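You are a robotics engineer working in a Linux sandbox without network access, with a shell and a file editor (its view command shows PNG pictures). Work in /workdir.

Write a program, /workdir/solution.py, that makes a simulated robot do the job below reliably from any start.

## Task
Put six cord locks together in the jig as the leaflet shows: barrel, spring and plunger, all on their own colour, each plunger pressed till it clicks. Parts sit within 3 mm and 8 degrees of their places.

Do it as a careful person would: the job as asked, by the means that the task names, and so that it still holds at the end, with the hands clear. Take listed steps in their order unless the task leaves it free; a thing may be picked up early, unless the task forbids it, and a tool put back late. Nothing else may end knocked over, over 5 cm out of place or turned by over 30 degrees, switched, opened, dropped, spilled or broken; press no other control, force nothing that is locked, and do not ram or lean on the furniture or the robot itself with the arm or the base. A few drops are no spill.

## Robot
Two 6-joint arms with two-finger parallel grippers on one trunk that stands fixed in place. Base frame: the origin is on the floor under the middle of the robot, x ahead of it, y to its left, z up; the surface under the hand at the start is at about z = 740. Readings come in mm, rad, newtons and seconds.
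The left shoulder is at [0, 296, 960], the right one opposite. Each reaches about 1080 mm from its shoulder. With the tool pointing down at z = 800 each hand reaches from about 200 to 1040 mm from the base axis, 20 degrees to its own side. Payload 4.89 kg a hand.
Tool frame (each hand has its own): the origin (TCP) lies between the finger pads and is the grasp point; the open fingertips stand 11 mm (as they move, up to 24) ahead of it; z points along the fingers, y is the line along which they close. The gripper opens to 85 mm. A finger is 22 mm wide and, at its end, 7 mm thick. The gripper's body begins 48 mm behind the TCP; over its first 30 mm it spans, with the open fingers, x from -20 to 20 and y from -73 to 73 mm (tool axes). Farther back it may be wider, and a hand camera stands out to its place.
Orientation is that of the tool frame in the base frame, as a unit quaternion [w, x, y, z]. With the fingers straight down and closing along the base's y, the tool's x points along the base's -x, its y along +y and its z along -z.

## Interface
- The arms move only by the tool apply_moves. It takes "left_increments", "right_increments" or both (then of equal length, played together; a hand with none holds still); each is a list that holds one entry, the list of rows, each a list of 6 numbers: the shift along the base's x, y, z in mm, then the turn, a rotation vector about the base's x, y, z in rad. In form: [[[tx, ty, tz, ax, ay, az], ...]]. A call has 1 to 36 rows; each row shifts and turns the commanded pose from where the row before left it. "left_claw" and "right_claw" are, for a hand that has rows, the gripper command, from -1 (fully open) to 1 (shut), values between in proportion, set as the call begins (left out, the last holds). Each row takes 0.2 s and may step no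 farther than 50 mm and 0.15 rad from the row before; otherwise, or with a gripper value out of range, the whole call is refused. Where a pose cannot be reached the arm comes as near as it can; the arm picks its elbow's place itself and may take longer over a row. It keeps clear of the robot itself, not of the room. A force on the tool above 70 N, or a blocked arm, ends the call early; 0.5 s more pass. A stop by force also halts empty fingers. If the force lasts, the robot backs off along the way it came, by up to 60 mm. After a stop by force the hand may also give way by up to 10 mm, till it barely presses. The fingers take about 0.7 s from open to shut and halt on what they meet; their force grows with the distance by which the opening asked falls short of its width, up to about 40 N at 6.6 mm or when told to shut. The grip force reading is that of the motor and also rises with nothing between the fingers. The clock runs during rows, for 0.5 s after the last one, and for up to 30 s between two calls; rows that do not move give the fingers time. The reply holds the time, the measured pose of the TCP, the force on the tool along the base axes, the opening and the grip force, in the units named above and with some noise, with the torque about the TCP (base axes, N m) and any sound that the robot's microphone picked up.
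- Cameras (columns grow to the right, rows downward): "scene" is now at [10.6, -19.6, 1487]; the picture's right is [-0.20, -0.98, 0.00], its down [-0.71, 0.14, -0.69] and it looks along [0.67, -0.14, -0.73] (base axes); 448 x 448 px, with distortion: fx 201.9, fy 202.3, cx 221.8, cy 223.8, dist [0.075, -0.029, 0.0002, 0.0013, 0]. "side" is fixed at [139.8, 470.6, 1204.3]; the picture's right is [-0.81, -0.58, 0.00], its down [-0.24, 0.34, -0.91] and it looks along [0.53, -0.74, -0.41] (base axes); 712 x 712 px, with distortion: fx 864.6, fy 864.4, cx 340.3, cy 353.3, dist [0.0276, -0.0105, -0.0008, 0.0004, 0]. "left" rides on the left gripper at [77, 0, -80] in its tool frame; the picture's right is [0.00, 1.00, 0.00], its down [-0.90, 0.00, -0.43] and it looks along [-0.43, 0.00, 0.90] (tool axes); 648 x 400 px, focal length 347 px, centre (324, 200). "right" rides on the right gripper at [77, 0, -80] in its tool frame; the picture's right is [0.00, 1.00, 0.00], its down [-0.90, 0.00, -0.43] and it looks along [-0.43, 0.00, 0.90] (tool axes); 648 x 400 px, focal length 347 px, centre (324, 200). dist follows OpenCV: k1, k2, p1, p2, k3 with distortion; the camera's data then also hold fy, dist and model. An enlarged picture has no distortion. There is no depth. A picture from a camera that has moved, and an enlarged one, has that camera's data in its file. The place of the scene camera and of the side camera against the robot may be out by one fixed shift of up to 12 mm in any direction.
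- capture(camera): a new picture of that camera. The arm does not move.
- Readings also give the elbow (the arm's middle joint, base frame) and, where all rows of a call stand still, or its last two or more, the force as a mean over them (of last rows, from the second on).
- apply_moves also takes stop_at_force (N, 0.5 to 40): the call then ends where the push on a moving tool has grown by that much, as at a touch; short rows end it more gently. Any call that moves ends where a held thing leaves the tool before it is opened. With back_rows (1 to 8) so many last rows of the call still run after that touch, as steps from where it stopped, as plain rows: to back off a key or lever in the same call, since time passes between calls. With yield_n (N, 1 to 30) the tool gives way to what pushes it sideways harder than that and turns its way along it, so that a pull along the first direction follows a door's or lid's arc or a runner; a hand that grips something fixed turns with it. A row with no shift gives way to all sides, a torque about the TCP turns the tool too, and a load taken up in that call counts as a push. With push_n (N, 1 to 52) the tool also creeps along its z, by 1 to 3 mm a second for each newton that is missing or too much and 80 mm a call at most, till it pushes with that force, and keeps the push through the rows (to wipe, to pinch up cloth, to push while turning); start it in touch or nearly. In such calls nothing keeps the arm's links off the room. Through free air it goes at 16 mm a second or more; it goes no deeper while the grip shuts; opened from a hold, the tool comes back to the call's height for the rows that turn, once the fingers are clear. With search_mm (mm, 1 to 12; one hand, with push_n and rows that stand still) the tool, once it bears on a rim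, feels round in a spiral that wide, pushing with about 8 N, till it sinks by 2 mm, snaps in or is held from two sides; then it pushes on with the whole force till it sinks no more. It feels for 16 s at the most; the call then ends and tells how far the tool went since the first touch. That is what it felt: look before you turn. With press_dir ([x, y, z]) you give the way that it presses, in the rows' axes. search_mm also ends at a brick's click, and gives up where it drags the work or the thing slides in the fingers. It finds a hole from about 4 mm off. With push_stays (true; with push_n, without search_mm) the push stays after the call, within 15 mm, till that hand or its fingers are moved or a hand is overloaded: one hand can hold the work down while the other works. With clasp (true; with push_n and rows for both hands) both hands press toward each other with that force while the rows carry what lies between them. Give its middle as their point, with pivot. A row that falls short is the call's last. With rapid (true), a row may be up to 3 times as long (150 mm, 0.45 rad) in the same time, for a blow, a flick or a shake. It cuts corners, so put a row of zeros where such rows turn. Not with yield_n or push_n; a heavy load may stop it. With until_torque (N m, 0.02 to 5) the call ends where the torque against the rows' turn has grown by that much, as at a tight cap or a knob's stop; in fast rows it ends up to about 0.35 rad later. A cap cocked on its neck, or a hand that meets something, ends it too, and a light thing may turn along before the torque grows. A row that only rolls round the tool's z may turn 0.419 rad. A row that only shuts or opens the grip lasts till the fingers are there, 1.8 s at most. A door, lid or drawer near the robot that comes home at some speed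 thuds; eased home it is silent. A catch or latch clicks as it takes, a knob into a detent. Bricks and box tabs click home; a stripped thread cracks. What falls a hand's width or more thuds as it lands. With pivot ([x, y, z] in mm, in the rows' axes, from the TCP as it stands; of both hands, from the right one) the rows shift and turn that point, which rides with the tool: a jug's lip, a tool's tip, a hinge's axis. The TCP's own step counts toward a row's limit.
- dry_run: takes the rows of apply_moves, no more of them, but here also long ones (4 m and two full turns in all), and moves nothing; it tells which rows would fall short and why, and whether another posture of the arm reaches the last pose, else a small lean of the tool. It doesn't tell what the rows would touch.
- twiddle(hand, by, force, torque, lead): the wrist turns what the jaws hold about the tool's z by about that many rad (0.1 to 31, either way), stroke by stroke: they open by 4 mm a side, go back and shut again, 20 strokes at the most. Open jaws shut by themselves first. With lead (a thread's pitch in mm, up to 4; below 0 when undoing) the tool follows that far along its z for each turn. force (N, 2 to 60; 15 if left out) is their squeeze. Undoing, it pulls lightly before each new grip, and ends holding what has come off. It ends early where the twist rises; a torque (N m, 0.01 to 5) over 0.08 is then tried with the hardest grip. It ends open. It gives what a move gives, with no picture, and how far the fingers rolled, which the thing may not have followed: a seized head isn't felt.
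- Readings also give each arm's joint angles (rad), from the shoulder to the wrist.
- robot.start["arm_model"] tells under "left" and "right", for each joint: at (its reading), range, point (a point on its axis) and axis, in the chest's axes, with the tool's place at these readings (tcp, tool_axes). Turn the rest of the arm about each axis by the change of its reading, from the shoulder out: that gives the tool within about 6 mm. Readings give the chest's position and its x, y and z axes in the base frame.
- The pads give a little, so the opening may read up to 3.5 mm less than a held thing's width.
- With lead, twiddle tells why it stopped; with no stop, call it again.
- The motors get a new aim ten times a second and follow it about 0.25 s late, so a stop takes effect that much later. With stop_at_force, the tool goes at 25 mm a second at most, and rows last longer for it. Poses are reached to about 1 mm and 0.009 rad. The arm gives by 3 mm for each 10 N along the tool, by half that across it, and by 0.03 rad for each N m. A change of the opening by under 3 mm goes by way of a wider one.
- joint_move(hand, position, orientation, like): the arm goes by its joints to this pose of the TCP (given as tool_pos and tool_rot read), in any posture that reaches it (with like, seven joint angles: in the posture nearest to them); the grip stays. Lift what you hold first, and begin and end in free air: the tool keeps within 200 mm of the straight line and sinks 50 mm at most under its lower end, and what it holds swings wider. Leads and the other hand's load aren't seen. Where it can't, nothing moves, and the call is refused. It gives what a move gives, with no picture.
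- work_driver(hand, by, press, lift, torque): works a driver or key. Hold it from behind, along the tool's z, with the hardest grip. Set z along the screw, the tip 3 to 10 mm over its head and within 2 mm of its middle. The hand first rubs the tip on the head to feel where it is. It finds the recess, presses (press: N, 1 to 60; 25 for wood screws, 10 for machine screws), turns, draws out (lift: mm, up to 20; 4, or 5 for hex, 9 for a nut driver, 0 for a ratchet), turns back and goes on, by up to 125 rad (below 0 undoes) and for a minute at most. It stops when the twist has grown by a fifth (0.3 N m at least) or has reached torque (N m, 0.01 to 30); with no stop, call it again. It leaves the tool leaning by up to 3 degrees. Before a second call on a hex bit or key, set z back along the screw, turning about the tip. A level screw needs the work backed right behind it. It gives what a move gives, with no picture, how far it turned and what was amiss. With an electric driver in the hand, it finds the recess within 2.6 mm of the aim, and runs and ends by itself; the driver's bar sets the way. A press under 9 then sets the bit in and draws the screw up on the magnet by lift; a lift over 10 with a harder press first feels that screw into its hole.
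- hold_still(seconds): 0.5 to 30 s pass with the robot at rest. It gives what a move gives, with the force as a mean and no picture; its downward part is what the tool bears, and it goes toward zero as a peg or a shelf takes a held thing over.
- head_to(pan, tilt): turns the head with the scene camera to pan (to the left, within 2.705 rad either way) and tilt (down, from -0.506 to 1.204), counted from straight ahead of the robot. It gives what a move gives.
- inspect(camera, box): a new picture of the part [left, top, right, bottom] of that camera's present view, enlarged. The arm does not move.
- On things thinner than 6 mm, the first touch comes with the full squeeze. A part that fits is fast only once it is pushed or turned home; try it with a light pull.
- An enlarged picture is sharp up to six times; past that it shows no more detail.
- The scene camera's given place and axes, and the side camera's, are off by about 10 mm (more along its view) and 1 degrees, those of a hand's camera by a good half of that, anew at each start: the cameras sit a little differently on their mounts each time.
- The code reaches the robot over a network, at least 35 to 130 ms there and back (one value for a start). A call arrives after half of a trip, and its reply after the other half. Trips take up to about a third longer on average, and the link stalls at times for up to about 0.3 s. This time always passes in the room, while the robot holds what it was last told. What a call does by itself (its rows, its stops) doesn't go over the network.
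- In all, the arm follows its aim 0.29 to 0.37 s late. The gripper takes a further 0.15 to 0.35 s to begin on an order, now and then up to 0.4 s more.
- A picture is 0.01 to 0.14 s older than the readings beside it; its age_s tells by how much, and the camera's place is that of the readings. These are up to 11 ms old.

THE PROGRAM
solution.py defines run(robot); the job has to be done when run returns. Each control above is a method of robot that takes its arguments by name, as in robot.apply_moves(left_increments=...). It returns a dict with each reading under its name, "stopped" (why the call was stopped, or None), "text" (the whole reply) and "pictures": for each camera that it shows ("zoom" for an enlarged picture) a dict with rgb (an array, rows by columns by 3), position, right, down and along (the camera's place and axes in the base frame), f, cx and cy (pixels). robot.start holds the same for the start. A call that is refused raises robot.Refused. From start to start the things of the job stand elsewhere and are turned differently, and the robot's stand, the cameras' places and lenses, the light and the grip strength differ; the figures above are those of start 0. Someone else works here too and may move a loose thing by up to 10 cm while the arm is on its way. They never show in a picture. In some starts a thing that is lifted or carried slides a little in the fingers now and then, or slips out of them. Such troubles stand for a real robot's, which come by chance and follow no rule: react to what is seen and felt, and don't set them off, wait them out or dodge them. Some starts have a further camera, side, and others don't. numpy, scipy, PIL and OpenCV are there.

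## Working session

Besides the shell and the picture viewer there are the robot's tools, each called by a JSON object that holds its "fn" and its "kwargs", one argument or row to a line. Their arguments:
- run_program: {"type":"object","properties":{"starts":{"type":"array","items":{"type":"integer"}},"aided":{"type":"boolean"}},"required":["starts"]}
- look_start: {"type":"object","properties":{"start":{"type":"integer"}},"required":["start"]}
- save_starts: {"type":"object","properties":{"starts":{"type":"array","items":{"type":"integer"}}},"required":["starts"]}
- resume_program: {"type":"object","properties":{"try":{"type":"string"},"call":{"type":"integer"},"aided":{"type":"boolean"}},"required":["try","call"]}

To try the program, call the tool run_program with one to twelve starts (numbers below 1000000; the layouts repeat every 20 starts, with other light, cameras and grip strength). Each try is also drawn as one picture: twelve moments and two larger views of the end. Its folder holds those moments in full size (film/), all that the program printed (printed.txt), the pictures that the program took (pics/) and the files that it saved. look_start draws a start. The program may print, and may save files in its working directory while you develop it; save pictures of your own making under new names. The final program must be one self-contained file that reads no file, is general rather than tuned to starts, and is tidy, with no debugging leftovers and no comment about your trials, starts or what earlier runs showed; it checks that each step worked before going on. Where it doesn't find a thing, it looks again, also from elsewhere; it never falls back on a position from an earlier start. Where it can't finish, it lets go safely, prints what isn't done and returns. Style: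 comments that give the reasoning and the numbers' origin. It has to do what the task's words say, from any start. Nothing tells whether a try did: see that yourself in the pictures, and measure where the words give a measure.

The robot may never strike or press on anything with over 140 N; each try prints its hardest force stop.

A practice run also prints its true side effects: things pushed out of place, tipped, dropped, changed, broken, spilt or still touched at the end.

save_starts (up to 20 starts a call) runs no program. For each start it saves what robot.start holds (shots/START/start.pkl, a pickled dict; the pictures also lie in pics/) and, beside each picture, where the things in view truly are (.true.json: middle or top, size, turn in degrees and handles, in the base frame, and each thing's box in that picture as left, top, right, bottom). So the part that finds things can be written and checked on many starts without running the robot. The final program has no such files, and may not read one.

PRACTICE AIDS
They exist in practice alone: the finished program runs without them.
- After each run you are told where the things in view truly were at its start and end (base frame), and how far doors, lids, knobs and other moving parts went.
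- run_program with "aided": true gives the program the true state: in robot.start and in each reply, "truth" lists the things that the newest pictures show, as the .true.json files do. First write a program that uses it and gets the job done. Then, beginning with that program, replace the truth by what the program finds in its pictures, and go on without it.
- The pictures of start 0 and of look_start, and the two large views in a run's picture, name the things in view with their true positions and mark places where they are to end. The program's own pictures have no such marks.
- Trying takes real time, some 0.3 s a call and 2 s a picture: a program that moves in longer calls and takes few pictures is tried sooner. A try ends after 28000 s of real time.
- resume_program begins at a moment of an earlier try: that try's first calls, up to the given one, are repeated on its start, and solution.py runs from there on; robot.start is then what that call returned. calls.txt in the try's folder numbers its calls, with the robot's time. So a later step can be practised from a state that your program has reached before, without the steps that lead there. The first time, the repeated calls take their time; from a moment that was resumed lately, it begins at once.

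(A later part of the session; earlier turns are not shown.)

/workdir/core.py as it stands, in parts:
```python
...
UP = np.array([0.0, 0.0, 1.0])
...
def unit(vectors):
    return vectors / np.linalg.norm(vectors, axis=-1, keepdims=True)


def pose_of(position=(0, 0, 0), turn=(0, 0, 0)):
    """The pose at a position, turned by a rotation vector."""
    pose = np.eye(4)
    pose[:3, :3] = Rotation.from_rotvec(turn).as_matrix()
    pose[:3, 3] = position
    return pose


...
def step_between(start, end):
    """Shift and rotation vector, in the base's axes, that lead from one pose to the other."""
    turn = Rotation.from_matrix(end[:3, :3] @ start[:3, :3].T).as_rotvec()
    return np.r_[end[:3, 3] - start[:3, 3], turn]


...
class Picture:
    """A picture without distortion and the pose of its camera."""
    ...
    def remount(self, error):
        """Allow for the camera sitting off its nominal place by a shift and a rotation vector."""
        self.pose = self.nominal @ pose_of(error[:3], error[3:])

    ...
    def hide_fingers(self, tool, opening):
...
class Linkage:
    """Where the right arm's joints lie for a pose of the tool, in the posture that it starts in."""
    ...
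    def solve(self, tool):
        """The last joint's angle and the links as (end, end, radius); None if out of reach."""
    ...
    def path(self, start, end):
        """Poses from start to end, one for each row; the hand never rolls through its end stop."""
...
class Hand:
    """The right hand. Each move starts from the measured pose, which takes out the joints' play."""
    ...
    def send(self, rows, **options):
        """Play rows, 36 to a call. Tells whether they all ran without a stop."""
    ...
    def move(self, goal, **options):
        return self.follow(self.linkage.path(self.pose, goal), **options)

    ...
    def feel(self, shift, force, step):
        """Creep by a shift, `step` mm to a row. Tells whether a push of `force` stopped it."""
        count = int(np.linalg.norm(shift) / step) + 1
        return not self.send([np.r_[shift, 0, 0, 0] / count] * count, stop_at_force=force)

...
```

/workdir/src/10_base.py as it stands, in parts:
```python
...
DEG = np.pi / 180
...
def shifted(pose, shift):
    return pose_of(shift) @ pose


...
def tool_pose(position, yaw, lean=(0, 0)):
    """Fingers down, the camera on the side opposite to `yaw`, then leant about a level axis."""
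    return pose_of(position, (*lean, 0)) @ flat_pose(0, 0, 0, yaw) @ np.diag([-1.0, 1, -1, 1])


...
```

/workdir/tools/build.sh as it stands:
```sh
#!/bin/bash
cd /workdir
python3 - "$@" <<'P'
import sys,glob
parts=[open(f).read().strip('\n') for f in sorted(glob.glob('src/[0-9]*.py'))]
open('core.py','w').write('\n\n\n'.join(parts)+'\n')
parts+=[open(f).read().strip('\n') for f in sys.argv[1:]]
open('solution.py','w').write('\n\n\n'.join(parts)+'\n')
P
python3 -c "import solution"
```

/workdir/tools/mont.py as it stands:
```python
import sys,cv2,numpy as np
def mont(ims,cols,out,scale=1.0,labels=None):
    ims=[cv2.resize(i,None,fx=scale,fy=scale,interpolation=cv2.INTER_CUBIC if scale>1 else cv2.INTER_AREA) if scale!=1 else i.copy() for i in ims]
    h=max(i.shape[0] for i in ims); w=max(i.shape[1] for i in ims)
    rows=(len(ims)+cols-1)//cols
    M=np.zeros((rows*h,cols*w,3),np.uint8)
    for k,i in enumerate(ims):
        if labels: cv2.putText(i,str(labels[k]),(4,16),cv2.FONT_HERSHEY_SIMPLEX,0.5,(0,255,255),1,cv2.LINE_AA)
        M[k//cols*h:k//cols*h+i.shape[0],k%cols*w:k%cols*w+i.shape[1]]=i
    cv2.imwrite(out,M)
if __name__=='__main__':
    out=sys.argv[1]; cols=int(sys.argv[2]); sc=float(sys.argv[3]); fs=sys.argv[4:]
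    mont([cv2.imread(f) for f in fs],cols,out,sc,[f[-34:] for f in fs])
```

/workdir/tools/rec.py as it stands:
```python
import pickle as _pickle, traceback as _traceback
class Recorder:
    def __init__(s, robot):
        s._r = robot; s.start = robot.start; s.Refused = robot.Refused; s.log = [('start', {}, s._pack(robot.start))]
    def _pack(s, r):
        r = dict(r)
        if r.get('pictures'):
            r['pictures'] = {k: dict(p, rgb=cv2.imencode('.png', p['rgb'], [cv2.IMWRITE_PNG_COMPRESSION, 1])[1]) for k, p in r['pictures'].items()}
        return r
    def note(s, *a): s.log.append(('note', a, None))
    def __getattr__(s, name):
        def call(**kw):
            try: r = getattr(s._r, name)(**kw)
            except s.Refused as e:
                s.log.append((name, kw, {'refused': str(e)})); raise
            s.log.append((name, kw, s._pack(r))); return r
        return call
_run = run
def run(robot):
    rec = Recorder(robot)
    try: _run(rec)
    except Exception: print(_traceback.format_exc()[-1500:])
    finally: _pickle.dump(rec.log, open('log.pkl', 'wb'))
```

{"fn": "run_program", "kwargs": {
  "starts": [29,31],
  "aided": true
}}

```text
start 29: the program ran to its end; ended at 131 s after 102 calls; force stops 0; side effects: none; picture: runs/007_start29/film.png
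truly, at the start (base frame, mm): lock barrel middle [538.0, -236.0, 758.0], turned 154.0 degrees; barrel spring middle [869.0, -60.0, 750.0], turned 65.0 degrees; lock barrel middle [776.0, -56.0, 758.0], turned 171.0 degrees; barrel spring middle [719.0, -231.0, 751.0], turned 46.0 degrees; lock barrel middle [580.0, 0.0, 758.0], turned -60.0 degrees; barrel spring middle [547.0, -62.0, 750.0], turned -37.0 degrees; lock barrel middle [873.0, -209.0, 758.0], turned 20.0 degrees; barrel spring middle [549.0, 48.0, 750.0], turned -71.0 degrees; lock barrel middle [646.0, -73.0, 758.0], turned -98.0 degrees; barrel spring middle [673.0, -172.0, 745.0], turned 103.0 degrees; lock barrel middle [789.0, 162.0, 758.0], turned 34.0 degrees; barrel spring middle [773.0, -231.0, 751.0], turned 25.0 degrees; oval plunger middle [679.0, -244.0, 754.0], turned 86.0 degrees; oval plunger middle [567.0, -399.0, 754.0], turned -29.0 degrees; oval plunger middle [842.0, -161.0, 754.0], turned 79.0 degrees; oval plunger middle [547.0, -443.0, 754.0], turned -82.0 degrees
truly, at the end (base frame, mm): lock barrel middle [538.0, -236.0, 758.0], turned 154.0 degrees; barrel spring middle [869.0, -60.0, 750.0], turned 65.0 degrees; lock barrel middle [776.0, -56.0, 758.0], turned 171.0 degrees; barrel spring middle [719.0, -231.0, 751.0], turned 46.0 degrees; lock barrel middle [580.0, 0.0, 758.0], turned -60.0 degrees; barrel spring middle [547.0, -62.0, 750.0], turned -37.0 degrees; lock barrel middle [873.0, -209.0, 758.0], turned 20.0 degrees; barrel spring middle [549.0, 48.0, 750.0], turned -71.0 degrees; lock barrel middle [646.0, -73.0, 758.0], turned -98.0 degrees; barrel spring middle [673.0, -172.0, 745.0], turned 103.0 degrees; lock barrel middle [789.0, 162.0, 758.0],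 turned 34.0 degrees; barrel spring middle [773.0, -231.0, 751.0], turned 25.0 degrees; oval plunger middle [679.0, -244.0, 754.0], turned 86.0 degrees; oval plunger middle [567.0, -399.0, 754.0], turned -29.0 degrees; oval plunger middle [842.0, -161.0, 754.0], turned 79.0 degrees; oval plunger middle [547.0, -443.0, 754.0], turned -82.0 degrees
left [352.0, 519.2, 1100.8] None
jig [ 756. -204.  740.] [ 744.98 -179.92  740.34] -0.1562690265472073 [-4.67 -2.46  5.96] [0.02 0.06 0.4 ]
short -175 -235 [-174.88 -235.18  173.26] None
short -55 -235 [ -56.28 -235.88  166.46] None
16
far [869. -60. 750.]
far [789. 162. 758.]
far [789. 162. 758.]

start 31: the program ran to its end; ended at 134 s after 102 calls; force stops 0; side effects: none; picture: runs/007_start31/film.png
truly, at the start (base frame, mm): lock barrel middle [225.0, -187.0, 758.0], turned -120.0 degrees; barrel spring middle [407.0, -101.0, 750.0], turned -160.0 degrees; lock barrel middle [226.0, -49.0, 758.0], turned -173.0 degrees; barrel spring middle [531.0, -213.0, 750.0], turned 37.0 degrees; lock barrel middle [458.0, -85.0, 758.0], turned 43.0 degrees; barrel spring middle [475.0, -277.0, 756.0], turned -28.0 degrees; lock barrel middle [579.0, -203.0, 758.0], turned 80.0 degrees; barrel spring middle [270.0, -392.0, 750.0], turned 87.0 degrees; lock barrel middle [569.0, -268.0, 758.0], turned -99.0 degrees; barrel spring middle [416.0, -337.0, 750.0], turned 61.0 degrees; lock barrel middle [366.0, -25.0, 762.0], turned 26.0 degrees; barrel spring middle [311.0, -128.0, 750.0], turned -100.0 degrees; oval plunger middle [552.0, -106.0, 754.0], turned -13.0 degrees; oval plunger middle [592.0, -513.0, 754.0], turned 138.0 degrees; oval plunger middle [569.0, -578.0, 754.0], turned -80.0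 degrees; oval plunger middle [336.0, -337.0, 754.0], turned 172.0 degrees
truly, at the end (base frame, mm): lock barrel middle [225.0, -187.0, 758.0], turned -120.0 degrees; barrel spring middle [407.0, -101.0, 750.0], turned -160.0 degrees; lock barrel middle [226.0, -49.0, 758.0], turned -173.0 degrees; barrel spring middle [531.0, -213.0, 750.0], turned 37.0 degrees; lock barrel middle [458.0, -85.0, 758.0], turned 43.0 degrees; barrel spring middle [475.0, -277.0, 756.0], turned -28.0 degrees; lock barrel middle [579.0, -203.0, 758.0], turned 80.0 degrees; barrel spring middle [270.0, -392.0, 750.0], turned 87.0 degrees; lock barrel middle [569.0, -268.0, 758.0], turned -99.0 degrees; barrel spring middle [416.0, -337.0, 750.0], turned 61.0 degrees; lock barrel middle [366.0, -25.0, 762.0], turned 26.0 degrees; barrel spring middle [311.0, -128.0, 750.0], turned -100.0 degrees; oval plunger middle [552.0, -106.0, 754.0], turned -13.0 degrees; oval plunger middle [592.0, -513.0, 754.0], turned 138.0 degrees; oval plunger middle [569.0, -578.0, 754.0], turned -80.0 degrees; oval plunger middle [336.0, -337.0, 754.0], turned 172.0 degrees
left [351.1, 519.9, 1098.4] None
jig [ 432. -232.  740.] [ 444.9  -230.03  739.96] 0.18872532378317264 [-1.81 -2.27  0.66] [-0.08  0.07  0.06]
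16
far [ 270. -392.  750.]
far [ 336. -337.  754.]
far [ 225. -187.  758.]
```

```bash
cd /workdir; cat > tools/logs.py <<'P'
import pickle,sys,glob,cv2,numpy as np
sys.path.insert(0,'/workdir'); sys.path.insert(0,'/workdir/tools')
from mont import mont
import core
np.set_printoptions(precision=2,suppress=True,linewidth=200)
def unpack(r):
    r=dict(r)
    if r.get('pictures'): r['pictures']={k:dict(p,rgb=cv2.imdecode(p['rgb'],1)) for k,p in r['pictures'].items()}
    return r
def load(path): return pickle.load(open(path+'/log.pkl','rb'))
def bgr(P): return cv2.cvtColor(P.rgb,cv2.COLOR_RGB2BGR)
class Set:
    """collected pictures"""
    def __init__(s,path):
        L=load(path); s.start=L[0][2]; s.pics={}; s.truth={}; s.path=path
        for i,(n,a,r) in enumerate(L):
            if n!='note': continue
            if a[0]=='cal': s.jig,s.mount=a[1:3]; continue
            rep=unpack(L[i-1][2]); P=core.Picture(list(rep['pictures'].values())[0])
            P.tool,P.opening=a[1],a[2]; P.nominal=P.tool@core.CAMERA; P.remount(s.mount); P.hide_fingers(P.tool,P.opening); P.args=a[3:]
            s.pics.setdefault(a[0],[]).append(P)
            for t in rep.get('truth',[]):
                if t['name'] in ('lock barrel','barrel spring','oval plunger'): s.truth[tuple(t['centre'])]=t
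P
python3 - <<'P'
import sys; sys.path.insert(0,'tools')
from logs import *
S=Set('runs/007_start31')
mont([bgr(P) for P in S.pics['over']+S.pics['survey']],3,'tmp/m.png',0.8)
P
```

```text
(no output)
```

View /workdir/tmp/m.png

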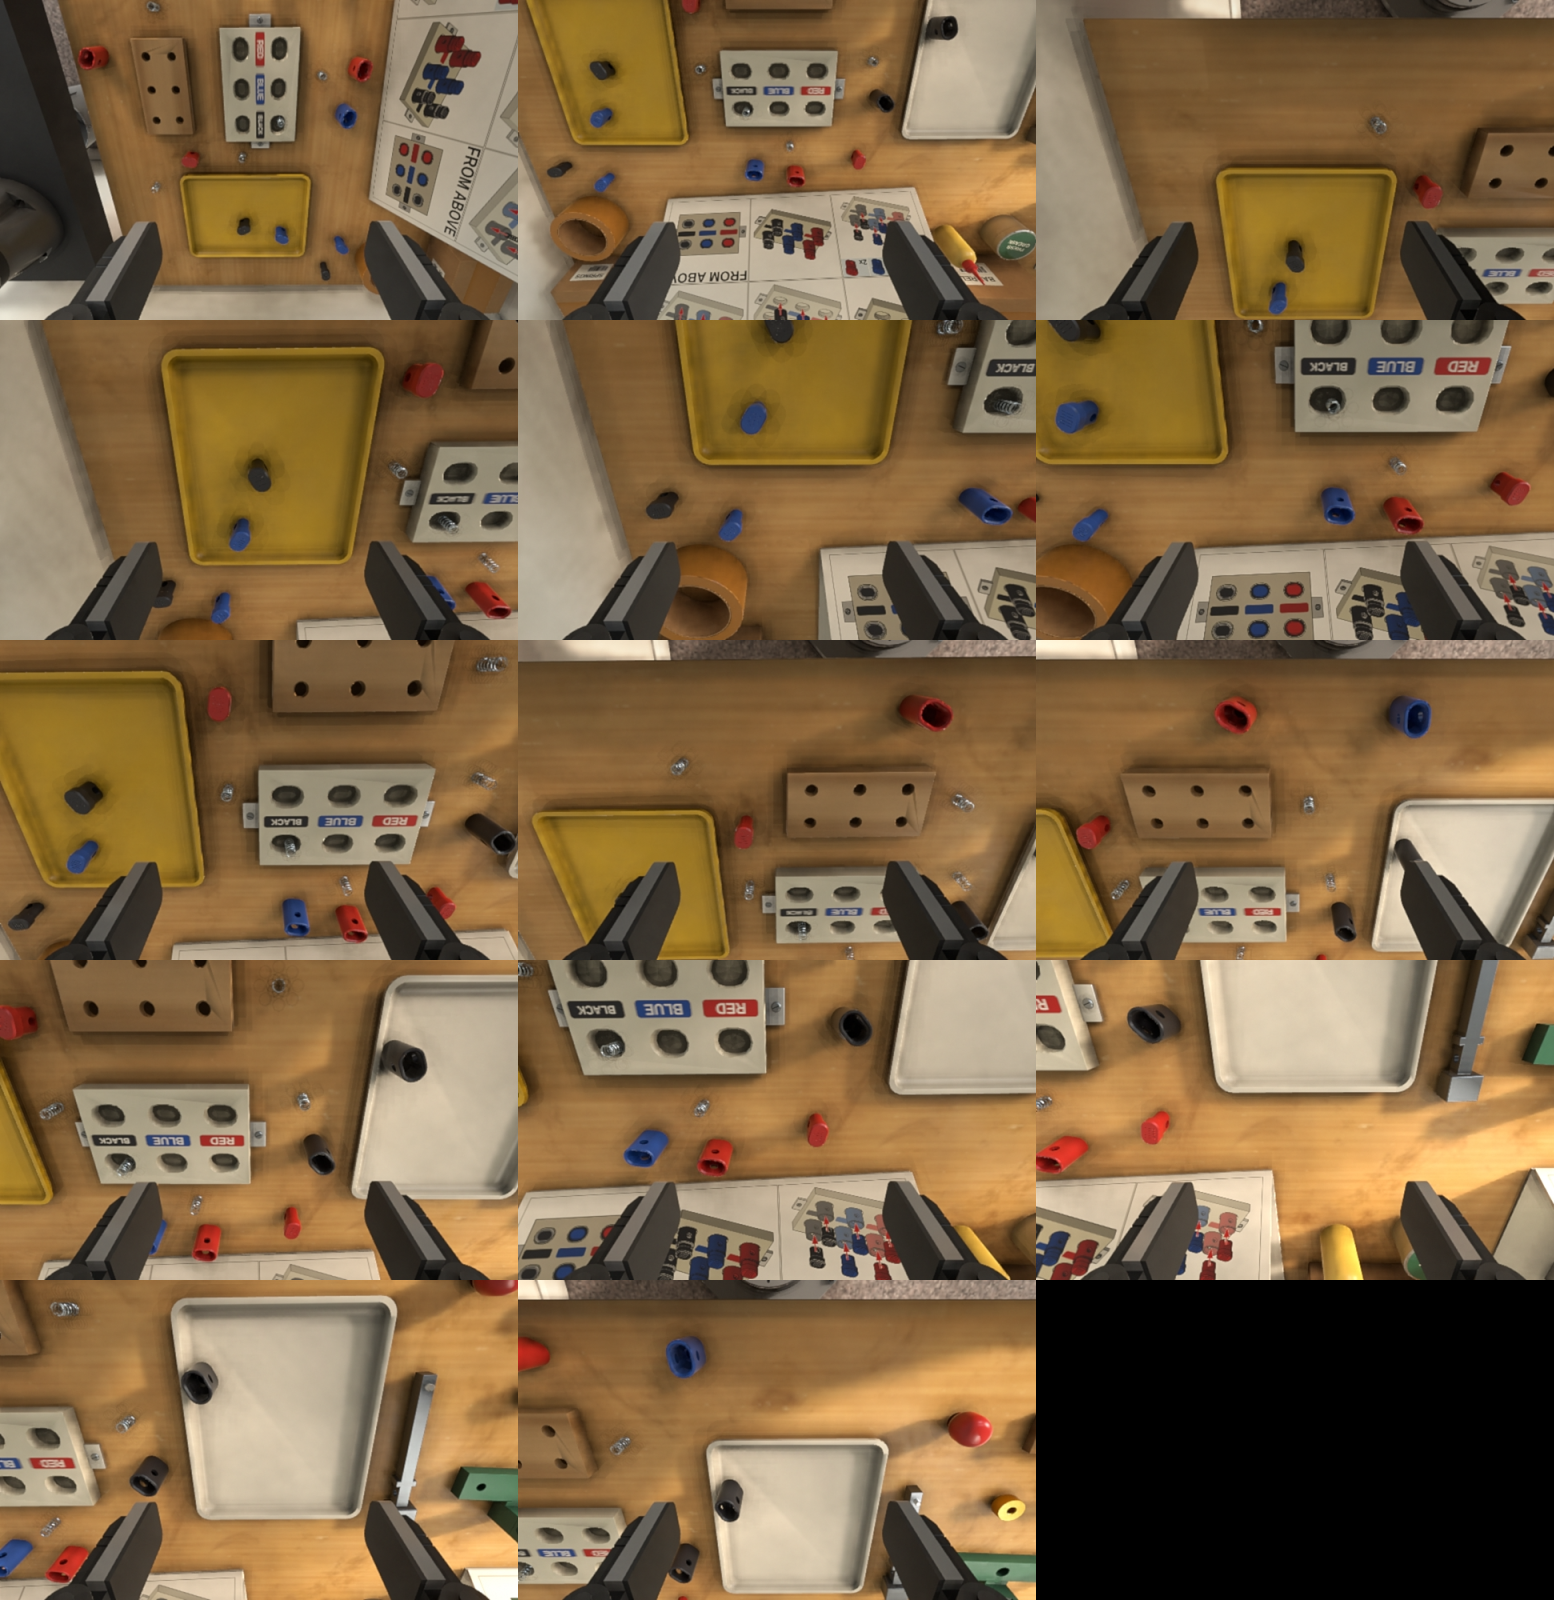

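{"fn": "run_program", "kwargs": {
  "starts": [20,23,25,28,30,33,34,35],
  "aided": true
}}

```text
start 20: the program ran to its end; ended at 136 s after 106 calls; force stops 0; side effects: none; picture: runs/008_start20/film.png
truly, at the start (base frame, mm): lock barrel middle [642.0, -355.0, 758.0], turned -97.0 degrees; barrel spring middle [563.0, -321.0, 750.0], turned 96.0 degrees; lock barrel middle [639.0, -119.0, 758.0], turned 31.0 degrees; barrel spring middle [803.0, -115.0, 750.0], turned -146.0 degrees; lock barrel middle [611.0, 123.0, 758.0], turned -105.0 degrees; barrel spring middle [884.0, -288.0, 750.0], turned 89.0 degrees; lock barrel middle [533.0, -212.0, 758.0], turned 79.0 degrees; barrel spring middle [867.0, -115.0, 750.0], turned 60.0 degrees; lock barrel middle [549.0, -26.0, 758.0], turned 32.0 degrees; barrel spring middle [708.0, -115.0, 750.0], turned 7.0 degrees; lock barrel middle [534.0, -75.0, 758.0], turned 174.0 degrees; barrel spring middle [721.0, -361.0, 750.0], turned -30.0 degrees; oval plunger middle [841.0, -295.0, 754.0], turned 102.0 degrees; oval plunger middle [596.0, -332.0, 754.0], turned 76.0 degrees; oval plunger middle [770.0, -407.0, 758.0], turned 10.0 degrees; oval plunger middle [527.0, -417.0, 754.0], turned -166.0 degrees
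truly, at the end (base frame, mm): lock barrel middle [642.0, -355.0, 758.0], turned -97.0 degrees; barrel spring middle [563.0, -321.0, 750.0], turned 96.0 degrees; lock barrel middle [639.0, -119.0, 758.0], turned 31.0 degrees; barrel spring middle [803.0, -115.0, 750.0], turned -146.0 degrees; lock barrel middle [611.0, 123.0, 758.0], turned -105.0 degrees; barrel spring middle [884.0, -288.0, 750.0], turned 89.0 degrees; lock barrel middle [533.0, -212.0, 758.0], turned 79.0 degrees; barrel spring middle [867.0, -115.0, 750.0], turned 60.0 degrees; lock barrel middle [549.0, -26.0, 758.0], turned 32.0 degrees; barrel spring middle [708.0, -115.0, 750.0], turned 7.0 degrees; lock barrel middle [534.0, -75.0, 758.0], turned 174.0 degrees; barrel spring middle [721.0, -361.0, 750.0], turned -30.0 degrees; oval plunger middle [841.0, -295.0, 754.0], turned 102.0 degrees; oval plunger middle [596.0, -332.0, 754.0], turned 76.0 degrees; oval plunger middle [770.0, -407.0, 758.0], turned 10.0 degrees; oval plunger middle [527.0, -417.0, 754.0], turned -166.0 degrees
left [351.1, 519.4, 1099.5] None
jig [ 756. -228.  740.] [ 744.97 -229.99  740.43] 0.7280966684732041 [-3.29 -1.67  0.  ] [-0.37  0.55 -1.11]
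16
far [ 867. -115.  750.]

start 23: the program ran to its end; ended at 140 s after 108 calls; force stops 0; side effects: none; picture: runs/008_start23/film.png
truly, at the start (base frame, mm): lock barrel middle [667.0, 161.0, 758.0], turned -127.0 degrees; barrel spring middle [417.0, -409.0, 750.0], turned 69.0 degrees; lock barrel middle [464.0, 3.0, 758.0], turned -110.0 degrees; barrel spring middle [608.0, -94.0, 750.0], turned -51.0 degrees; lock barrel middle [445.0, -45.0, 758.0], turned -91.0 degrees; barrel spring middle [755.0, -412.0, 750.0], turned 1.0 degrees; lock barrel middle [599.0, 35.0, 762.0], turned -38.0 degrees; barrel spring middle [783.0, -23.0, 750.0], turned 169.0 degrees; lock barrel middle [766.0, -81.0, 758.0], turned 74.0 degrees; barrel spring middle [566.0, -283.0, 750.0], turned -78.0 degrees; lock barrel middle [423.0, -121.0, 758.0], turned -33.0 degrees; barrel spring middle [425.0, -328.0, 750.0], turned 49.0 degrees; oval plunger middle [741.0, -292.0, 754.0], turned 158.0 degrees; oval plunger middle [497.0, -527.0, 754.0], turned 177.0 degrees; oval plunger middle [419.0, -452.0, 754.0], turned -125.0 degrees; oval plunger middle [583.0, -247.0, 754.0], turned 65.0 degrees
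truly, at the end (base frame, mm): lock barrel middle [667.0, 161.0, 758.0], turned -127.0 degrees; barrel spring middle [417.0, -409.0, 750.0], turned 69.0 degrees; lock barrel middle [464.0, 3.0, 758.0], turned -110.0 degrees; barrel spring middle [608.0, -94.0, 750.0], turned -51.0 degrees; lock barrel middle [445.0, -45.0, 758.0], turned -91.0 degrees; barrel spring middle [755.0, -412.0, 750.0], turned 1.0 degrees; lock barrel middle [599.0, 35.0, 762.0], turned -38.0 degrees; barrel spring middle [783.0, -23.0, 750.0], turned 169.0 degrees; lock barrel middle [766.0, -81.0, 758.0], turned 74.0 degrees; barrel spring middle [566.0, -283.0, 750.0], turned -78.0 degrees; lock barrel middle [423.0, -121.0, 758.0], turned -33.0 degrees; barrel spring middle [425.0, -328.0, 750.0], turned 49.0 degrees; oval plunger middle [741.0, -292.0, 754.0], turned 158.0 degrees; oval plunger middle [497.0, -527.0, 754.0], turned 177.0 degrees; oval plunger middle [419.0, -452.0, 754.0], turned -125.0 degrees; oval plunger middle [583.0, -247.0, 754.0], turned 65.0 degrees
left [351.5, 520.0, 1102.9] None
jig [ 644. -180.  740.] [ 645.1  -180.01  740.14] 0.09294929885431087 [-5.11  3.75  1.67] [-0.25 -0.57 -0.06]
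short -175 -235 [-173.4  -237.59  167.56] None
short -55 -235 [ -54.   -231.29  171.26] None
short -175 90 [-177.5    87.11  166.66] None
short 65 255 [ 65.6  250.91 170.76] None
short -175 255 [-174.4   260.31  167.56] None
16

start 25: the program ran to its end; ended at 129 s after 108 calls; force stops 0; side effects: none; picture: runs/008_start25/film.png
truly, at the start (base frame, mm): lock barrel middle [560.0, -285.0, 758.0], turned 162.0 degrees; barrel spring middle [540.0, -79.0, 750.0], turned -140.0 degrees; lock barrel middle [485.0, 30.0, 758.0], turned -31.0 degrees; barrel spring middle [485.0, -343.0, 750.0], turned 117.0 degrees; lock barrel middle [603.0, -11.0, 762.0], turned 12.0 degrees; barrel spring middle [729.0, -158.0, 750.0], turned 166.0 degrees; lock barrel middle [661.0, 156.0, 758.0], turned -80.0 degrees; barrel spring middle [751.0, -94.0, 750.0], turned -134.0 degrees; lock barrel middle [468.0, -48.0, 758.0], turned 113.0 degrees; barrel spring middle [562.0, -246.0, 750.0], turned -95.0 degrees; lock barrel middle [706.0, -87.0, 758.0], turned 13.0 degrees; barrel spring middle [468.0, -311.0, 750.0], turned 77.0 degrees; oval plunger middle [639.0, -298.0, 754.0], turned 85.0 degrees; oval plunger middle [568.0, -521.0, 754.0], turned 177.0 degrees; oval plunger middle [774.0, -212.0, 754.0], turned -19.0 degrees; oval plunger middle [464.0, -394.0, 754.0], turned -137.0 degrees
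truly, at the end (base frame, mm): lock barrel middle [560.0, -285.0, 758.0], turned 162.0 degrees; barrel spring middle [540.0, -79.0, 750.0], turned -140.0 degrees; lock barrel middle [485.0, 30.0, 758.0], turned -31.0 degrees; barrel spring middle [485.0, -343.0, 750.0], turned 117.0 degrees; lock barrel middle [603.0, -11.0, 762.0], turned 12.0 degrees; barrel spring middle [729.0, -158.0, 750.0], turned 166.0 degrees; lock barrel middle [661.0, 156.0, 758.0], turned -80.0 degrees; barrel spring middle [751.0, -94.0, 750.0], turned -134.0 degrees; lock barrel middle [468.0, -48.0, 758.0], turned 113.0 degrees; barrel spring middle [562.0, -246.0, 750.0], turned -95.0 degrees; lock barrel middle [706.0, -87.0, 758.0], turned 13.0 degrees; barrel spring middle [468.0, -311.0, 750.0], turned 77.0 degrees; oval plunger middle [639.0, -298.0, 754.0], turned 85.0 degrees; oval plunger middle [568.0, -521.0, 754.0], turned 177.0 degrees; oval plunger middle [774.0, -212.0, 754.0], turned -19.0 degrees; oval plunger middle [464.0, -394.0, 754.0], turned -137.0 degrees
left [348.5, 521.7, 1103.6] None
jig [ 648. -192.  740.] [ 644.75 -179.94  739.79] -0.163808633332488 [ 0.9   5.4  -8.02] [-0.56  0.16  0.39]
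short 65 255 [ 65.45 255.24 173.11] None
short -55 255 [-55.55 254.44 166.81] None
short -175 255 [-177.95  257.24  172.11] None
16

start 28: the program ran to its end; ended at 136 s after 108 calls; force stops 0; side effects: none; picture: runs/008_start28/film.png
truly, at the start (base frame, mm): lock barrel middle [577.0, -70.0, 758.0], turned -25.0 degrees; barrel spring middle [426.0, -249.0, 750.0], turned 163.0 degrees; lock barrel middle [494.0, -89.0, 758.0], turned 165.0 degrees; barrel spring middle [760.0, -271.0, 750.0], turned 36.0 degrees; lock barrel middle [457.0, -7.0, 758.0], turned 125.0 degrees; barrel spring middle [756.0, -441.0, 750.0], turned 82.0 degrees; lock barrel middle [422.0, -204.0, 758.0], turned -82.0 degrees; barrel spring middle [752.0, -230.0, 750.0], turned -57.0 degrees; lock barrel middle [647.0, 22.0, 762.0], turned 126.0 degrees; barrel spring middle [737.0, -172.0, 750.0], turned 139.0 degrees; lock barrel middle [647.0, 68.0, 762.0], turned -90.0 degrees; barrel spring middle [571.0, -207.0, 745.0], turned -54.0 degrees; oval plunger middle [561.0, -419.0, 758.0], turned -31.0 degrees; oval plunger middle [709.0, -415.0, 758.0], turned -89.0 degrees; oval plunger middle [511.0, -532.0, 754.0], turned 149.0 degrees; oval plunger middle [439.0, -345.0, 754.0], turned -5.0 degrees
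truly, at the end (base frame, mm): lock barrel middle [577.0, -70.0, 758.0], turned -25.0 degrees; barrel spring middle [426.0, -249.0, 750.0], turned 163.0 degrees; lock barrel middle [494.0, -89.0, 758.0], turned 165.0 degrees; barrel spring middle [760.0, -271.0, 750.0], turned 36.0 degrees; lock barrel middle [457.0, -7.0, 758.0], turned 125.0 degrees; barrel spring middle [756.0, -441.0, 750.0], turned 82.0 degrees; lock barrel middle [422.0, -204.0, 758.0], turned -82.0 degrees; barrel spring middle [752.0, -230.0, 750.0], turned -57.0 degrees; lock barrel middle [647.0, 22.0, 762.0], turned 126.0 degrees; barrel spring middle [737.0, -172.0, 750.0], turned 139.0 degrees; lock barrel middle [647.0, 68.0, 762.0], turned -90.0 degrees; barrel spring middle [571.0, -207.0, 745.0], turned -54.0 degrees; oval plunger middle [561.0, -419.0, 758.0], turned -31.0 degrees; oval plunger middle [709.0, -415.0, 758.0], turned -89.0 degrees; oval plunger middle [511.0, -532.0, 754.0], turned 149.0 degrees; oval plunger middle [439.0, -345.0, 754.0], turned -5.0 degrees
left [348.7, 520.3, 1102.2] None
jig [ 644. -184.  740.] [ 644.91 -179.87  740.05] 0.3630422300332181 [3.73 1.16 0.61] [-0.23 -0.2  -1.14]
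short -55 -235 [ -55.51 -231.93  170.85] None
short 65 -235 [  66.19 -238.03  168.95] None
short 65 -75 [ 67.19 -72.93 170.75] None
short -175 -75 [-177.21  -77.03  168.95] None
short 65 255 [ 66.99 256.57 168.25] None
16

start 30: the program ran to its end; ended at 127 s after 100 calls; force stops 0; side effects: none; picture: runs/008_start30/film.png
truly, at the start (base frame, mm): lock barrel middle [674.0, -281.0, 758.0], turned -6.0 degrees; barrel spring middle [570.0, -358.0, 750.0], turned -147.0 degrees; lock barrel middle [687.0, 95.0, 758.0], turned 81.0 degrees; barrel spring middle [747.0, -139.0, 754.0], turned -158.0 degrees; lock barrel middle [858.0, 74.0, 758.0], turned -77.0 degrees; barrel spring middle [878.0, -268.0, 750.0], turned -62.0 degrees; lock barrel middle [902.0, 120.0, 758.0], turned -90.0 degrees; barrel spring middle [535.0, -342.0, 750.0], turned -23.0 degrees; lock barrel middle [868.0, -173.0, 758.0], turned 33.0 degrees; barrel spring middle [664.0, -132.0, 750.0], turned 19.0 degrees; lock barrel middle [553.0, -112.0, 758.0], turned 59.0 degrees; barrel spring middle [581.0, -576.0, 750.0], turned -38.0 degrees; oval plunger middle [681.0, -223.0, 754.0], turned 168.0 degrees; oval plunger middle [826.0, -318.0, 754.0], turned 125.0 degrees; oval plunger middle [848.0, -387.0, 754.0], turned -20.0 degrees; oval plunger middle [835.0, -272.0, 754.0], turned -33.0 degrees
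truly, at the end (base frame, mm): lock barrel middle [674.0, -281.0, 758.0], turned -6.0 degrees; barrel spring middle [570.0, -358.0, 750.0], turned -147.0 degrees; lock barrel middle [687.0, 95.0, 758.0], turned 81.0 degrees; barrel spring middle [747.0, -139.0, 754.0], turned -158.0 degrees; lock barrel middle [858.0, 74.0, 758.0], turned -77.0 degrees; barrel spring middle [878.0, -268.0, 750.0], turned -62.0 degrees; lock barrel middle [902.0, 120.0, 758.0], turned -90.0 degrees; lock barrel middle [868.0, -173.0, 758.0], turned 33.0 degrees; barrel spring middle [664.0, -132.0, 750.0], turned 19.0 degrees; lock barrel middle [553.0, -112.0, 758.0], turned 59.0 degrees; barrel spring middle [581.0, -576.0, 750.0], turned -38.0 degrees; oval plunger middle [681.0, -223.0, 754.0], turned 168.0 degrees; oval plunger middle [826.0, -318.0, 754.0], turned 125.0 degrees; oval plunger middle [848.0, -387.0, 754.0], turned -20.0 degrees; oval plunger middle [835.0, -272.0, 754.0], turned -33.0 degrees; oval plunger middle [920.0, -457.0, 754.0], turned -123.0 degrees
left [351.1, 518.9, 1099.4] None
jig [ 728. -232.  740.] [ 744.89 -230.    740.3 ] 0.14886540673189982 [ 1.59  2.52 -3.73] [ 0.47 -0.42  0.29]
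17
far [ 920. -457.  754.]
far [ 868. -173.  758.]
far [858.  74. 758.]
far [858.  74. 758.]
far [902. 120. 758.]
far [902. 120. 758.]

start 33: the program ran to its end; ended at 144 s after 108 calls; force stops 0; side effects: none; picture: runs/008_start33/film.png
truly, at the start (base frame, mm): lock barrel middle [518.0, 133.0, 758.0], turned 111.0 degrees; barrel spring middle [474.0, 118.0, 750.0], turned -180.0 degrees; lock barrel middle [806.0, -203.0, 758.0], turned 77.0 degrees; barrel spring middle [611.0, -71.0, 750.0], turned 4.0 degrees; lock barrel middle [503.0, 61.0, 758.0], turned -150.0 degrees; barrel spring middle [496.0, -228.0, 750.0], turned 99.0 degrees; lock barrel middle [473.0, 9.0, 758.0], turned 14.0 degrees; barrel spring middle [783.0, -157.0, 750.0], turned 110.0 degrees; lock barrel middle [737.0, -70.0, 758.0], turned -60.0 degrees; barrel spring middle [485.0, -207.0, 745.0], turned 156.0 degrees; lock barrel middle [808.0, -34.0, 758.0], turned 71.0 degrees; barrel spring middle [582.0, -259.0, 750.0], turned 16.0 degrees; oval plunger middle [546.0, -315.0, 754.0], turned -31.0 degrees; oval plunger middle [698.0, -484.0, 758.0], turned 2.0 degrees; oval plunger middle [753.0, -472.0, 758.0], turned 148.0 degrees; oval plunger middle [774.0, -308.0, 754.0], turned -163.0 degrees
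truly, at the end (base frame, mm): lock barrel middle [518.0, 133.0, 758.0], turned 111.0 degrees; barrel spring middle [474.0, 118.0, 750.0], turned -180.0 degrees; lock barrel middle [806.0, -203.0, 758.0], turned 77.0 degrees; barrel spring middle [611.0, -71.0, 750.0], turned 4.0 degrees; lock barrel middle [503.0, 61.0, 758.0], turned -150.0 degrees; barrel spring middle [496.0, -228.0, 750.0], turned 99.0 degrees; lock barrel middle [473.0, 9.0, 758.0], turned 14.0 degrees; barrel spring middle [783.0, -157.0, 750.0], turned 110.0 degrees; lock barrel middle [737.0, -70.0, 758.0], turned -60.0 degrees; barrel spring middle [485.0, -207.0, 745.0], turned 156.0 degrees; lock barrel middle [808.0, -34.0, 758.0], turned 71.0 degrees; barrel spring middle [582.0, -259.0, 750.0], turned 16.0 degrees; oval plunger middle [546.0, -315.0, 754.0], turned -31.0 degrees; oval plunger middle [698.0, -484.0, 758.0], turned 2.0 degrees; oval plunger middle [753.0, -472.0, 758.0], turned 148.0 degrees; oval plunger middle [774.0, -308.0, 754.0], turned -163.0 degrees
left [348.7, 522.0, 1099.8] None
jig [ 676. -180.  740.] [ 694.94 -179.92  739.85] -0.031137060621183783 [ 0.73 -3.02 -0.3 ] [-0.13 -0.54 -0.18]
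short -175 90 [-174.34   86.92  169.75] None
16

start 34: the program ran to its end; ended at 137 s after 108 calls; force stops 0; side effects: none; picture: runs/008_start34/film.png
truly, at the start (base frame, mm): lock barrel middle [579.0, -239.0, 758.0], turned 31.0 degrees; barrel spring middle [622.0, -234.0, 756.0], turned 67.0 degrees; lock barrel middle [416.0, -272.0, 758.0], turned -164.0 degrees; barrel spring middle [499.0, -386.0, 750.0], turned 16.0 degrees; lock barrel middle [472.0, 9.0, 758.0], turned -88.0 degrees; barrel spring middle [572.0, -642.0, 750.0], turned 24.0 degrees; lock barrel middle [512.0, -172.0, 758.0], turned 131.0 degrees; barrel spring middle [767.0, -360.0, 750.0], turned -83.0 degrees; lock barrel middle [424.0, -218.0, 758.0], turned 86.0 degrees; barrel spring middle [779.0, -158.0, 750.0], turned -10.0 degrees; lock barrel middle [474.0, -115.0, 758.0], turned 20.0 degrees; barrel spring middle [557.0, -168.0, 750.0], turned 43.0 degrees; oval plunger middle [750.0, -192.0, 754.0], turned 8.0 degrees; oval plunger middle [532.0, -516.0, 758.0], turned -101.0 degrees; oval plunger middle [465.0, -439.0, 754.0], turned -75.0 degrees; oval plunger middle [723.0, -343.0, 754.0], turned 107.0 degrees
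truly, at the end (base frame, mm): lock barrel middle [579.0, -239.0, 758.0], turned 31.0 degrees; barrel spring middle [622.0, -234.0, 756.0], turned 67.0 degrees; lock barrel middle [416.0, -272.0, 758.0], turned -164.0 degrees; barrel spring middle [499.0, -386.0, 750.0], turned 16.0 degrees; lock barrel middle [472.0, 9.0, 758.0], turned -88.0 degrees; barrel spring middle [572.0, -642.0, 750.0], turned 24.0 degrees; lock barrel middle [512.0, -172.0, 758.0], turned 131.0 degrees; barrel spring middle [767.0, -360.0, 750.0], turned -83.0 degrees; lock barrel middle [424.0, -218.0, 758.0], turned 86.0 degrees; barrel spring middle [779.0, -158.0, 750.0], turned -10.0 degrees; lock barrel middle [474.0, -115.0, 758.0], turned 20.0 degrees; barrel spring middle [557.0, -168.0, 750.0], turned 43.0 degrees; oval plunger middle [750.0, -192.0, 754.0], turned 8.0 degrees; oval plunger middle [532.0, -516.0, 758.0], turned -101.0 degrees; oval plunger middle [465.0, -439.0, 754.0], turned -75.0 degrees; oval plunger middle [723.0, -343.0, 754.0], turned 107.0 degrees
left [349.4, 519.6, 1101.0] None
jig [ 652. -256.  740.] [ 644.9  -280.24  739.94] 0.27620822839719417 [ -2.75  -0.04 -11.4 ] [-0.21  0.17 -0.36]
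16

start 35: the program ran to its end; ended at 132 s after 104 calls; force stops 0; side effects: none; picture: runs/008_start35/film.png
truly, at the start (base frame, mm): lock barrel middle [676.0, 81.0, 762.0], turned -15.0 degrees; barrel spring middle [573.0, -445.0, 750.0], turned 54.0 degrees; lock barrel middle [558.0, -28.0, 758.0], turned 130.0 degrees; barrel spring middle [752.0, -263.0, 754.0], turned 25.0 degrees; lock barrel middle [857.0, -202.0, 758.0], turned 48.0 degrees; barrel spring middle [555.0, -85.0, 750.0], turned -37.0 degrees; lock barrel middle [541.0, 86.0, 758.0], turned -156.0 degrees; barrel spring middle [630.0, -292.0, 750.0], turned 141.0 degrees; lock barrel middle [860.0, 34.0, 758.0], turned -110.0 degrees; barrel spring middle [517.0, -355.0, 750.0], turned 12.0 degrees; lock barrel middle [635.0, -69.0, 758.0], turned -53.0 degrees; barrel spring middle [574.0, -275.0, 750.0], turned 173.0 degrees; oval plunger middle [609.0, -527.0, 754.0], turned 130.0 degrees; oval plunger middle [899.0, -465.0, 754.0], turned 129.0 degrees; oval plunger middle [535.0, -242.0, 754.0], turned -42.0 degrees; oval plunger middle [624.0, -351.0, 758.0], turned -57.0 degrees
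truly, at the end (base frame, mm): lock barrel middle [676.0, 81.0, 762.0], turned -15.0 degrees; barrel spring middle [573.0, -445.0, 750.0], turned 54.0 degrees; lock barrel middle [558.0, -28.0, 758.0], turned 130.0 degrees; barrel spring middle [752.0, -263.0, 754.0], turned 25.0 degrees; lock barrel middle [857.0, -202.0, 758.0], turned 48.0 degrees; barrel spring middle [555.0, -85.0, 750.0], turned -37.0 degrees; lock barrel middle [541.0, 86.0, 758.0], turned -156.0 degrees; barrel spring middle [630.0, -292.0, 750.0], turned 141.0 degrees; lock barrel middle [860.0, 34.0, 758.0], turned -110.0 degrees; barrel spring middle [517.0, -355.0, 750.0], turned 12.0 degrees; lock barrel middle [635.0, -69.0, 758.0], turned -53.0 degrees; barrel spring middle [574.0, -275.0, 750.0], turned 173.0 degrees; oval plunger middle [609.0, -527.0, 754.0], turned 130.0 degrees; oval plunger middle [899.0, -465.0, 754.0], turned 129.0 degrees; oval plunger middle [535.0, -242.0, 754.0], turned -42.0 degrees; oval plunger middle [624.0, -351.0, 758.0], turned -57.0 degrees
left [350.1, 520.0, 1098.7] None
jig [ 736. -188.  740.] [ 745.03 -180.21  740.17] 0.054637123755170366 [-3.02 -5.69  3.48] [-0.27  0.18 -0.71]
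16
far [ 899. -465.  754.]
far [860.  34. 758.]
```

```bash
cd /workdir; cat > tmp/play.py <<'P'
import sys; sys.path.insert(0,'tools')
from logs import *
from core import *
def pose(r):
    w,x,y,z=r['right_tool_rot']; return pose_of(r['right_tool_pos'],Rotation.from_quat([x,y,z,w]).as_rotvec())
def jac(r):
    T=pose(r); K=Linkage(L[0][2]); _,l=K.solve(T)
    el,wr=l[1]; kn=l[2][1]; hub=l[3][1]; ac=unit(l[2][1]-l[2][0]); out=unit(hub-kn)
    ax=[(UP,K.base),(ac,K.base),(ac,el),(ac,wr),(out,kn),(T[:3,2],hub)]
    return np.array([np.r_[np.cross(a,T[:3,3]-p),a] for a,p in ax]).T
for path in sorted(glob.glob('runs/00[78]_*')):
    L=load(path); cmd=pose(L[0][2]); E=[]; prev=L[0][2]
    for n,a,r in L[1:]:
        if n=='apply_moves' and 'right_increments' in a:
            for row in a['right_increments'][0]:
                c=pose_of(turn=row[3:])@cmd; c[:3,3]=cmd[:3,3]+row[:3]; cmd=c
            e=step_between(cmd,pose(r))
            try: q=np.linalg.solve(jac(r),e)*1000
            except Exception: continue
            dq=np.array(r['right_joint angles'])-prev['right_joint angles']; prev=r
            E.append(np.r_[e[:3],q,dq[[0,1,3,4,5,6]]])
    E=np.array(E); print(path,'rms',E[:,:3].std(0),'mean',E[:,:3].mean(0),'q std',E[:,3:9].std(0))
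    if path.endswith('23'): print(E[8:30])
P
python3 tmp/play.py
```

```text
Traceback (most recent call last):
  File "/workdir/tmp/play.py", line 22, in <module>
    E=np.array(E); print(path,'rms',E[:,:3].std(0),'mean',E[:,:3].mean(0),'q std',E[:,3:9].std(0))
                                    ~^^^^^^
IndexError: too many indices for array: array is 1-dimensional, but 2 were indexed
```

```bash
cd /workdir; sed -i 's/^def jac(r):/def jac(r):\n    global L/; s/except Exception: continue/except TypeError: continue/; s/^from core import \*/from core import *\nimport logs/; s/K=Linkage(L\[0\]\[2\])/K=Linkage(L[0][2])/' tmp/play.py; python3 tmp/play.py 2>&1 | tail -40
```

```text
Traceback (most recent call last):
  File "/workdir/tmp/play.py", line 20, in <module>
    try: q=np.linalg.solve(jac(r),e)*1000
                           ~~~^^^
  File "/workdir/tmp/play.py", line 10, in jac
    el,wr=l[1]; kn=l[2][1]; hub=l[3][1]; ac=unit(l[2][1]-l[2][0]); out=unit(hub-kn)
    ^^^^^
ValueError: too many values to unpack (expected 2)
```

```bash
cd /workdir; sed -i 's/el,wr=l\[1\];/el,wr=l[1][:2];/' tmp/play.py; python3 tmp/play.py 2>&1 | tail -40
```

```text
runs/007_start29 rms [0.91 1.01 1.03] mean [-0.55 -1.48  0.7 ] q std [2.05 3.98 7.88 6.04 2.68 3.66]
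runs/007_start31 rms [0.83 0.65 0.65] mean [-1.61  2.26  0.85] q std [2.23 2.89 3.74 3.75 2.47 3.7 ]
runs/008_start20 rms [0.68 0.53 0.92] mean [-1.6   0.11 -1.63] q std [1.55 3.01 5.62 4.89 2.76 3.25]
runs/008_start23 rms [1.4  1.6  1.32] mean [-0.39  0.85  0.17] q std [3.2  4.07 6.   5.4  2.44 4.29]
[[  0.09   1.03   1.88  -0.79   0.08  -5.07   5.53   6.13   0.34  -0.    -0.     0.    -0.    -0.    -1.56]
 [  1.7   -1.56  -0.56  -4.4    5.92  -4.56   1.42   3.21  -7.27  -0.5   -0.37   0.88   0.51   0.01  -0.51]
 [  2.7    2.15   0.7    6.21   4.87  -8.13   2.44  -1.94   9.33   0.09   0.27  -0.31  -0.04   0.     0.1 ]
 [  0.8    1.17  -0.54   2.2    2.97  -3.48   2.08  -0.38   1.33   0.03   0.25  -0.35  -0.1   -0.01   0.02]
 [  0.7    1.78   1.41   1.88   2.11  -8.39   9.8    2.11  -1.     0.25   0.04  -0.08  -0.04   0.     0.25]
 [  1.21   1.5    2.37  -0.11   0.56  -8.99  11.67   6.15   5.01   0.01  -0.24   0.36   0.12  -0.     0.02]
 [  0.91   2.41   3.23   5.49  -0.62 -10.12  12.41   0.05   8.64   0.02  -0.26   0.3    0.05   0.01   0.02]
 [ -1.59  -0.48  -0.11   0.52  -3.25   4.56  -1.62  -0.22   1.65   0.34   0.19  -0.2   -0.01  -0.     0.34]
 [  0.41   0.34   1.15   0.63  -0.98  -1.24   0.02  -0.86  -0.24  -0.07   0.21  -0.31  -0.1    0.    -0.07]
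 [  0.51   2.55  -0.3    3.65   2.23  -1.83  -4.56  -1.31   0.77  -0.05   0.23  -0.36  -0.13   0.    -0.05]
 [  1.12  -1.54   0.46  -3.07  -0.3   -0.8    1.7    2.44  -7.95   0.19   0.22  -0.39  -0.18  -0.01   0.19]
 [ -0.78  -2.12   1.42  -2.78  -6.01   6.12   0.24   2.49   0.35   0.08  -0.23   0.41   0.19   0.01   0.1 ]
 [ -0.18   3.19  -1.02   3.15   5.89  -6.21   0.42   2.51   6.28   0.11  -0.16   0.27   0.11  -0.     0.1 ]
 [ -0.98   3.4   -0.96   6.88   0.52   2.25  -0.6    1.27  10.    -1.    -0.44   0.75   0.32   0.    -1.  ]
 [  0.12   4.32  -1.7    8.21   4.6   -1.68   1.09   0.92   9.34   0.07   0.22  -0.27  -0.05   0.     0.07]
 [ -1.38   2.73  -0.45   3.53  -3.82   3.83   1.25   3.7    4.66  -0.16  -0.45   0.46   0.02  -0.    -0.16]
 [ -1.58   0.65  -2.69  -1.99   2.31   7.17  -8.61   3.82  -0.86   0.11   0.28  -0.25   0.03   0.     0.11]
 [ -1.88   0.85   0.67  -0.73  -4.85   5.99  -0.74   3.9    0.4    0.12   0.47  -0.69  -0.23   0.     0.12]
 [ -0.78   0.15  -2.07  -1.24   0.22   5.38  -5.3    3.91  -0.11   0.02   0.22  -0.37  -0.15   0.     0.02]
 [  2.52   2.25  -1.51   8.05  11.59  -2.24 -10.82   2.62   9.19  -0.22  -0.95   1.3    0.35   0.    -0.22]
 [  3.02   3.95   1.75  10.09   2.3   -8.36   4.36   2.5   11.22   0.09   0.26  -0.24   0.01   0.     0.09]
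 [ -0.18  -0.35   2.7   -1.62 -10.51  -0.21   6.4    0.53  -0.49   0.15  -0.22   0.21  -0.     0.     0.15]]
runs/008_start25 rms [1.24 1.09 1.08] mean [ 0.11 -1.6  -2.68] q std [2.06 4.04 6.5  5.38 2.46 3.15]
runs/008_start28 rms [1.1  0.97 1.77] mean [ 0.96  1.45 -1.22] q std [1.87 4.3  5.22 5.96 2.41 3.93]
runs/008_start30 rms [0.68 0.69 0.79] mean [ 1.06 -0.21 -0.91] q std [1.3  2.22 3.21 3.68 2.12 1.93]
runs/008_start33 rms [0.75 1.06 1.2 ] mean [-1.36 -1.99  0.18] q std [2.52 3.18 6.56 5.96 2.75 3.53]
runs/008_start34 rms [0.75 0.72 0.61] mean [-0.07 -0.35 -0.01] q std [1.74 2.03 3.71 4.65 2.03 2.93]
runs/008_start35 rms [0.56 0.84 0.87] mean [-1.31 -1.28 -0.4 ] q std [1.81 2.93 4.95 5.04 2.26 3.13]
```

```bash
cd /workdir; cat > tmp/p1.py <<'P'
def run(robot):
    np.set_printoptions(precision=2, suppress=True, linewidth=200)
    hand = Hand(robot); rng = np.random.default_rng(0)
    def err(g): e = step_between(g, hand.pose); return np.r_[e[:3], e[3:] * 1000]
    for k in range(12):
        hand.move(tool_pose((rng.uniform(450, 750), rng.uniform(-300, 0), 900), rng.uniform(-1, 1)))
        g = tool_pose((rng.uniform(620, 670), rng.uniform(-230, -130), 880), 90 * DEG * rng.choice([-1, 1]))
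        hand.move(g); print('target', k, err(g))
        if k < 3:
            for i in range(3): hand.reply = robot.hold_still(seconds=1.0); print('  hold', err(g))
        gain = (1.0, 0.7, 0.5)[k % 3]
        for i in range(6):
            e = step_between(hand.pose, g); hand.send([gain * e] if k < 6 else [gain * e / 3] * 3); print('  gain', gain, err(g))
        for i in range(4):
            g = shifted(g, -8 * UP)
            if k % 2: hand.feel(-8 * UP, 8, 1.0)
            else: hand.send([(0, 0, -2, 0, 0, 0)] * 4)
            print('  down', err(g))
P
tools/build.sh tmp/p1.py tools/rec.py
```

```text
(no output)
```

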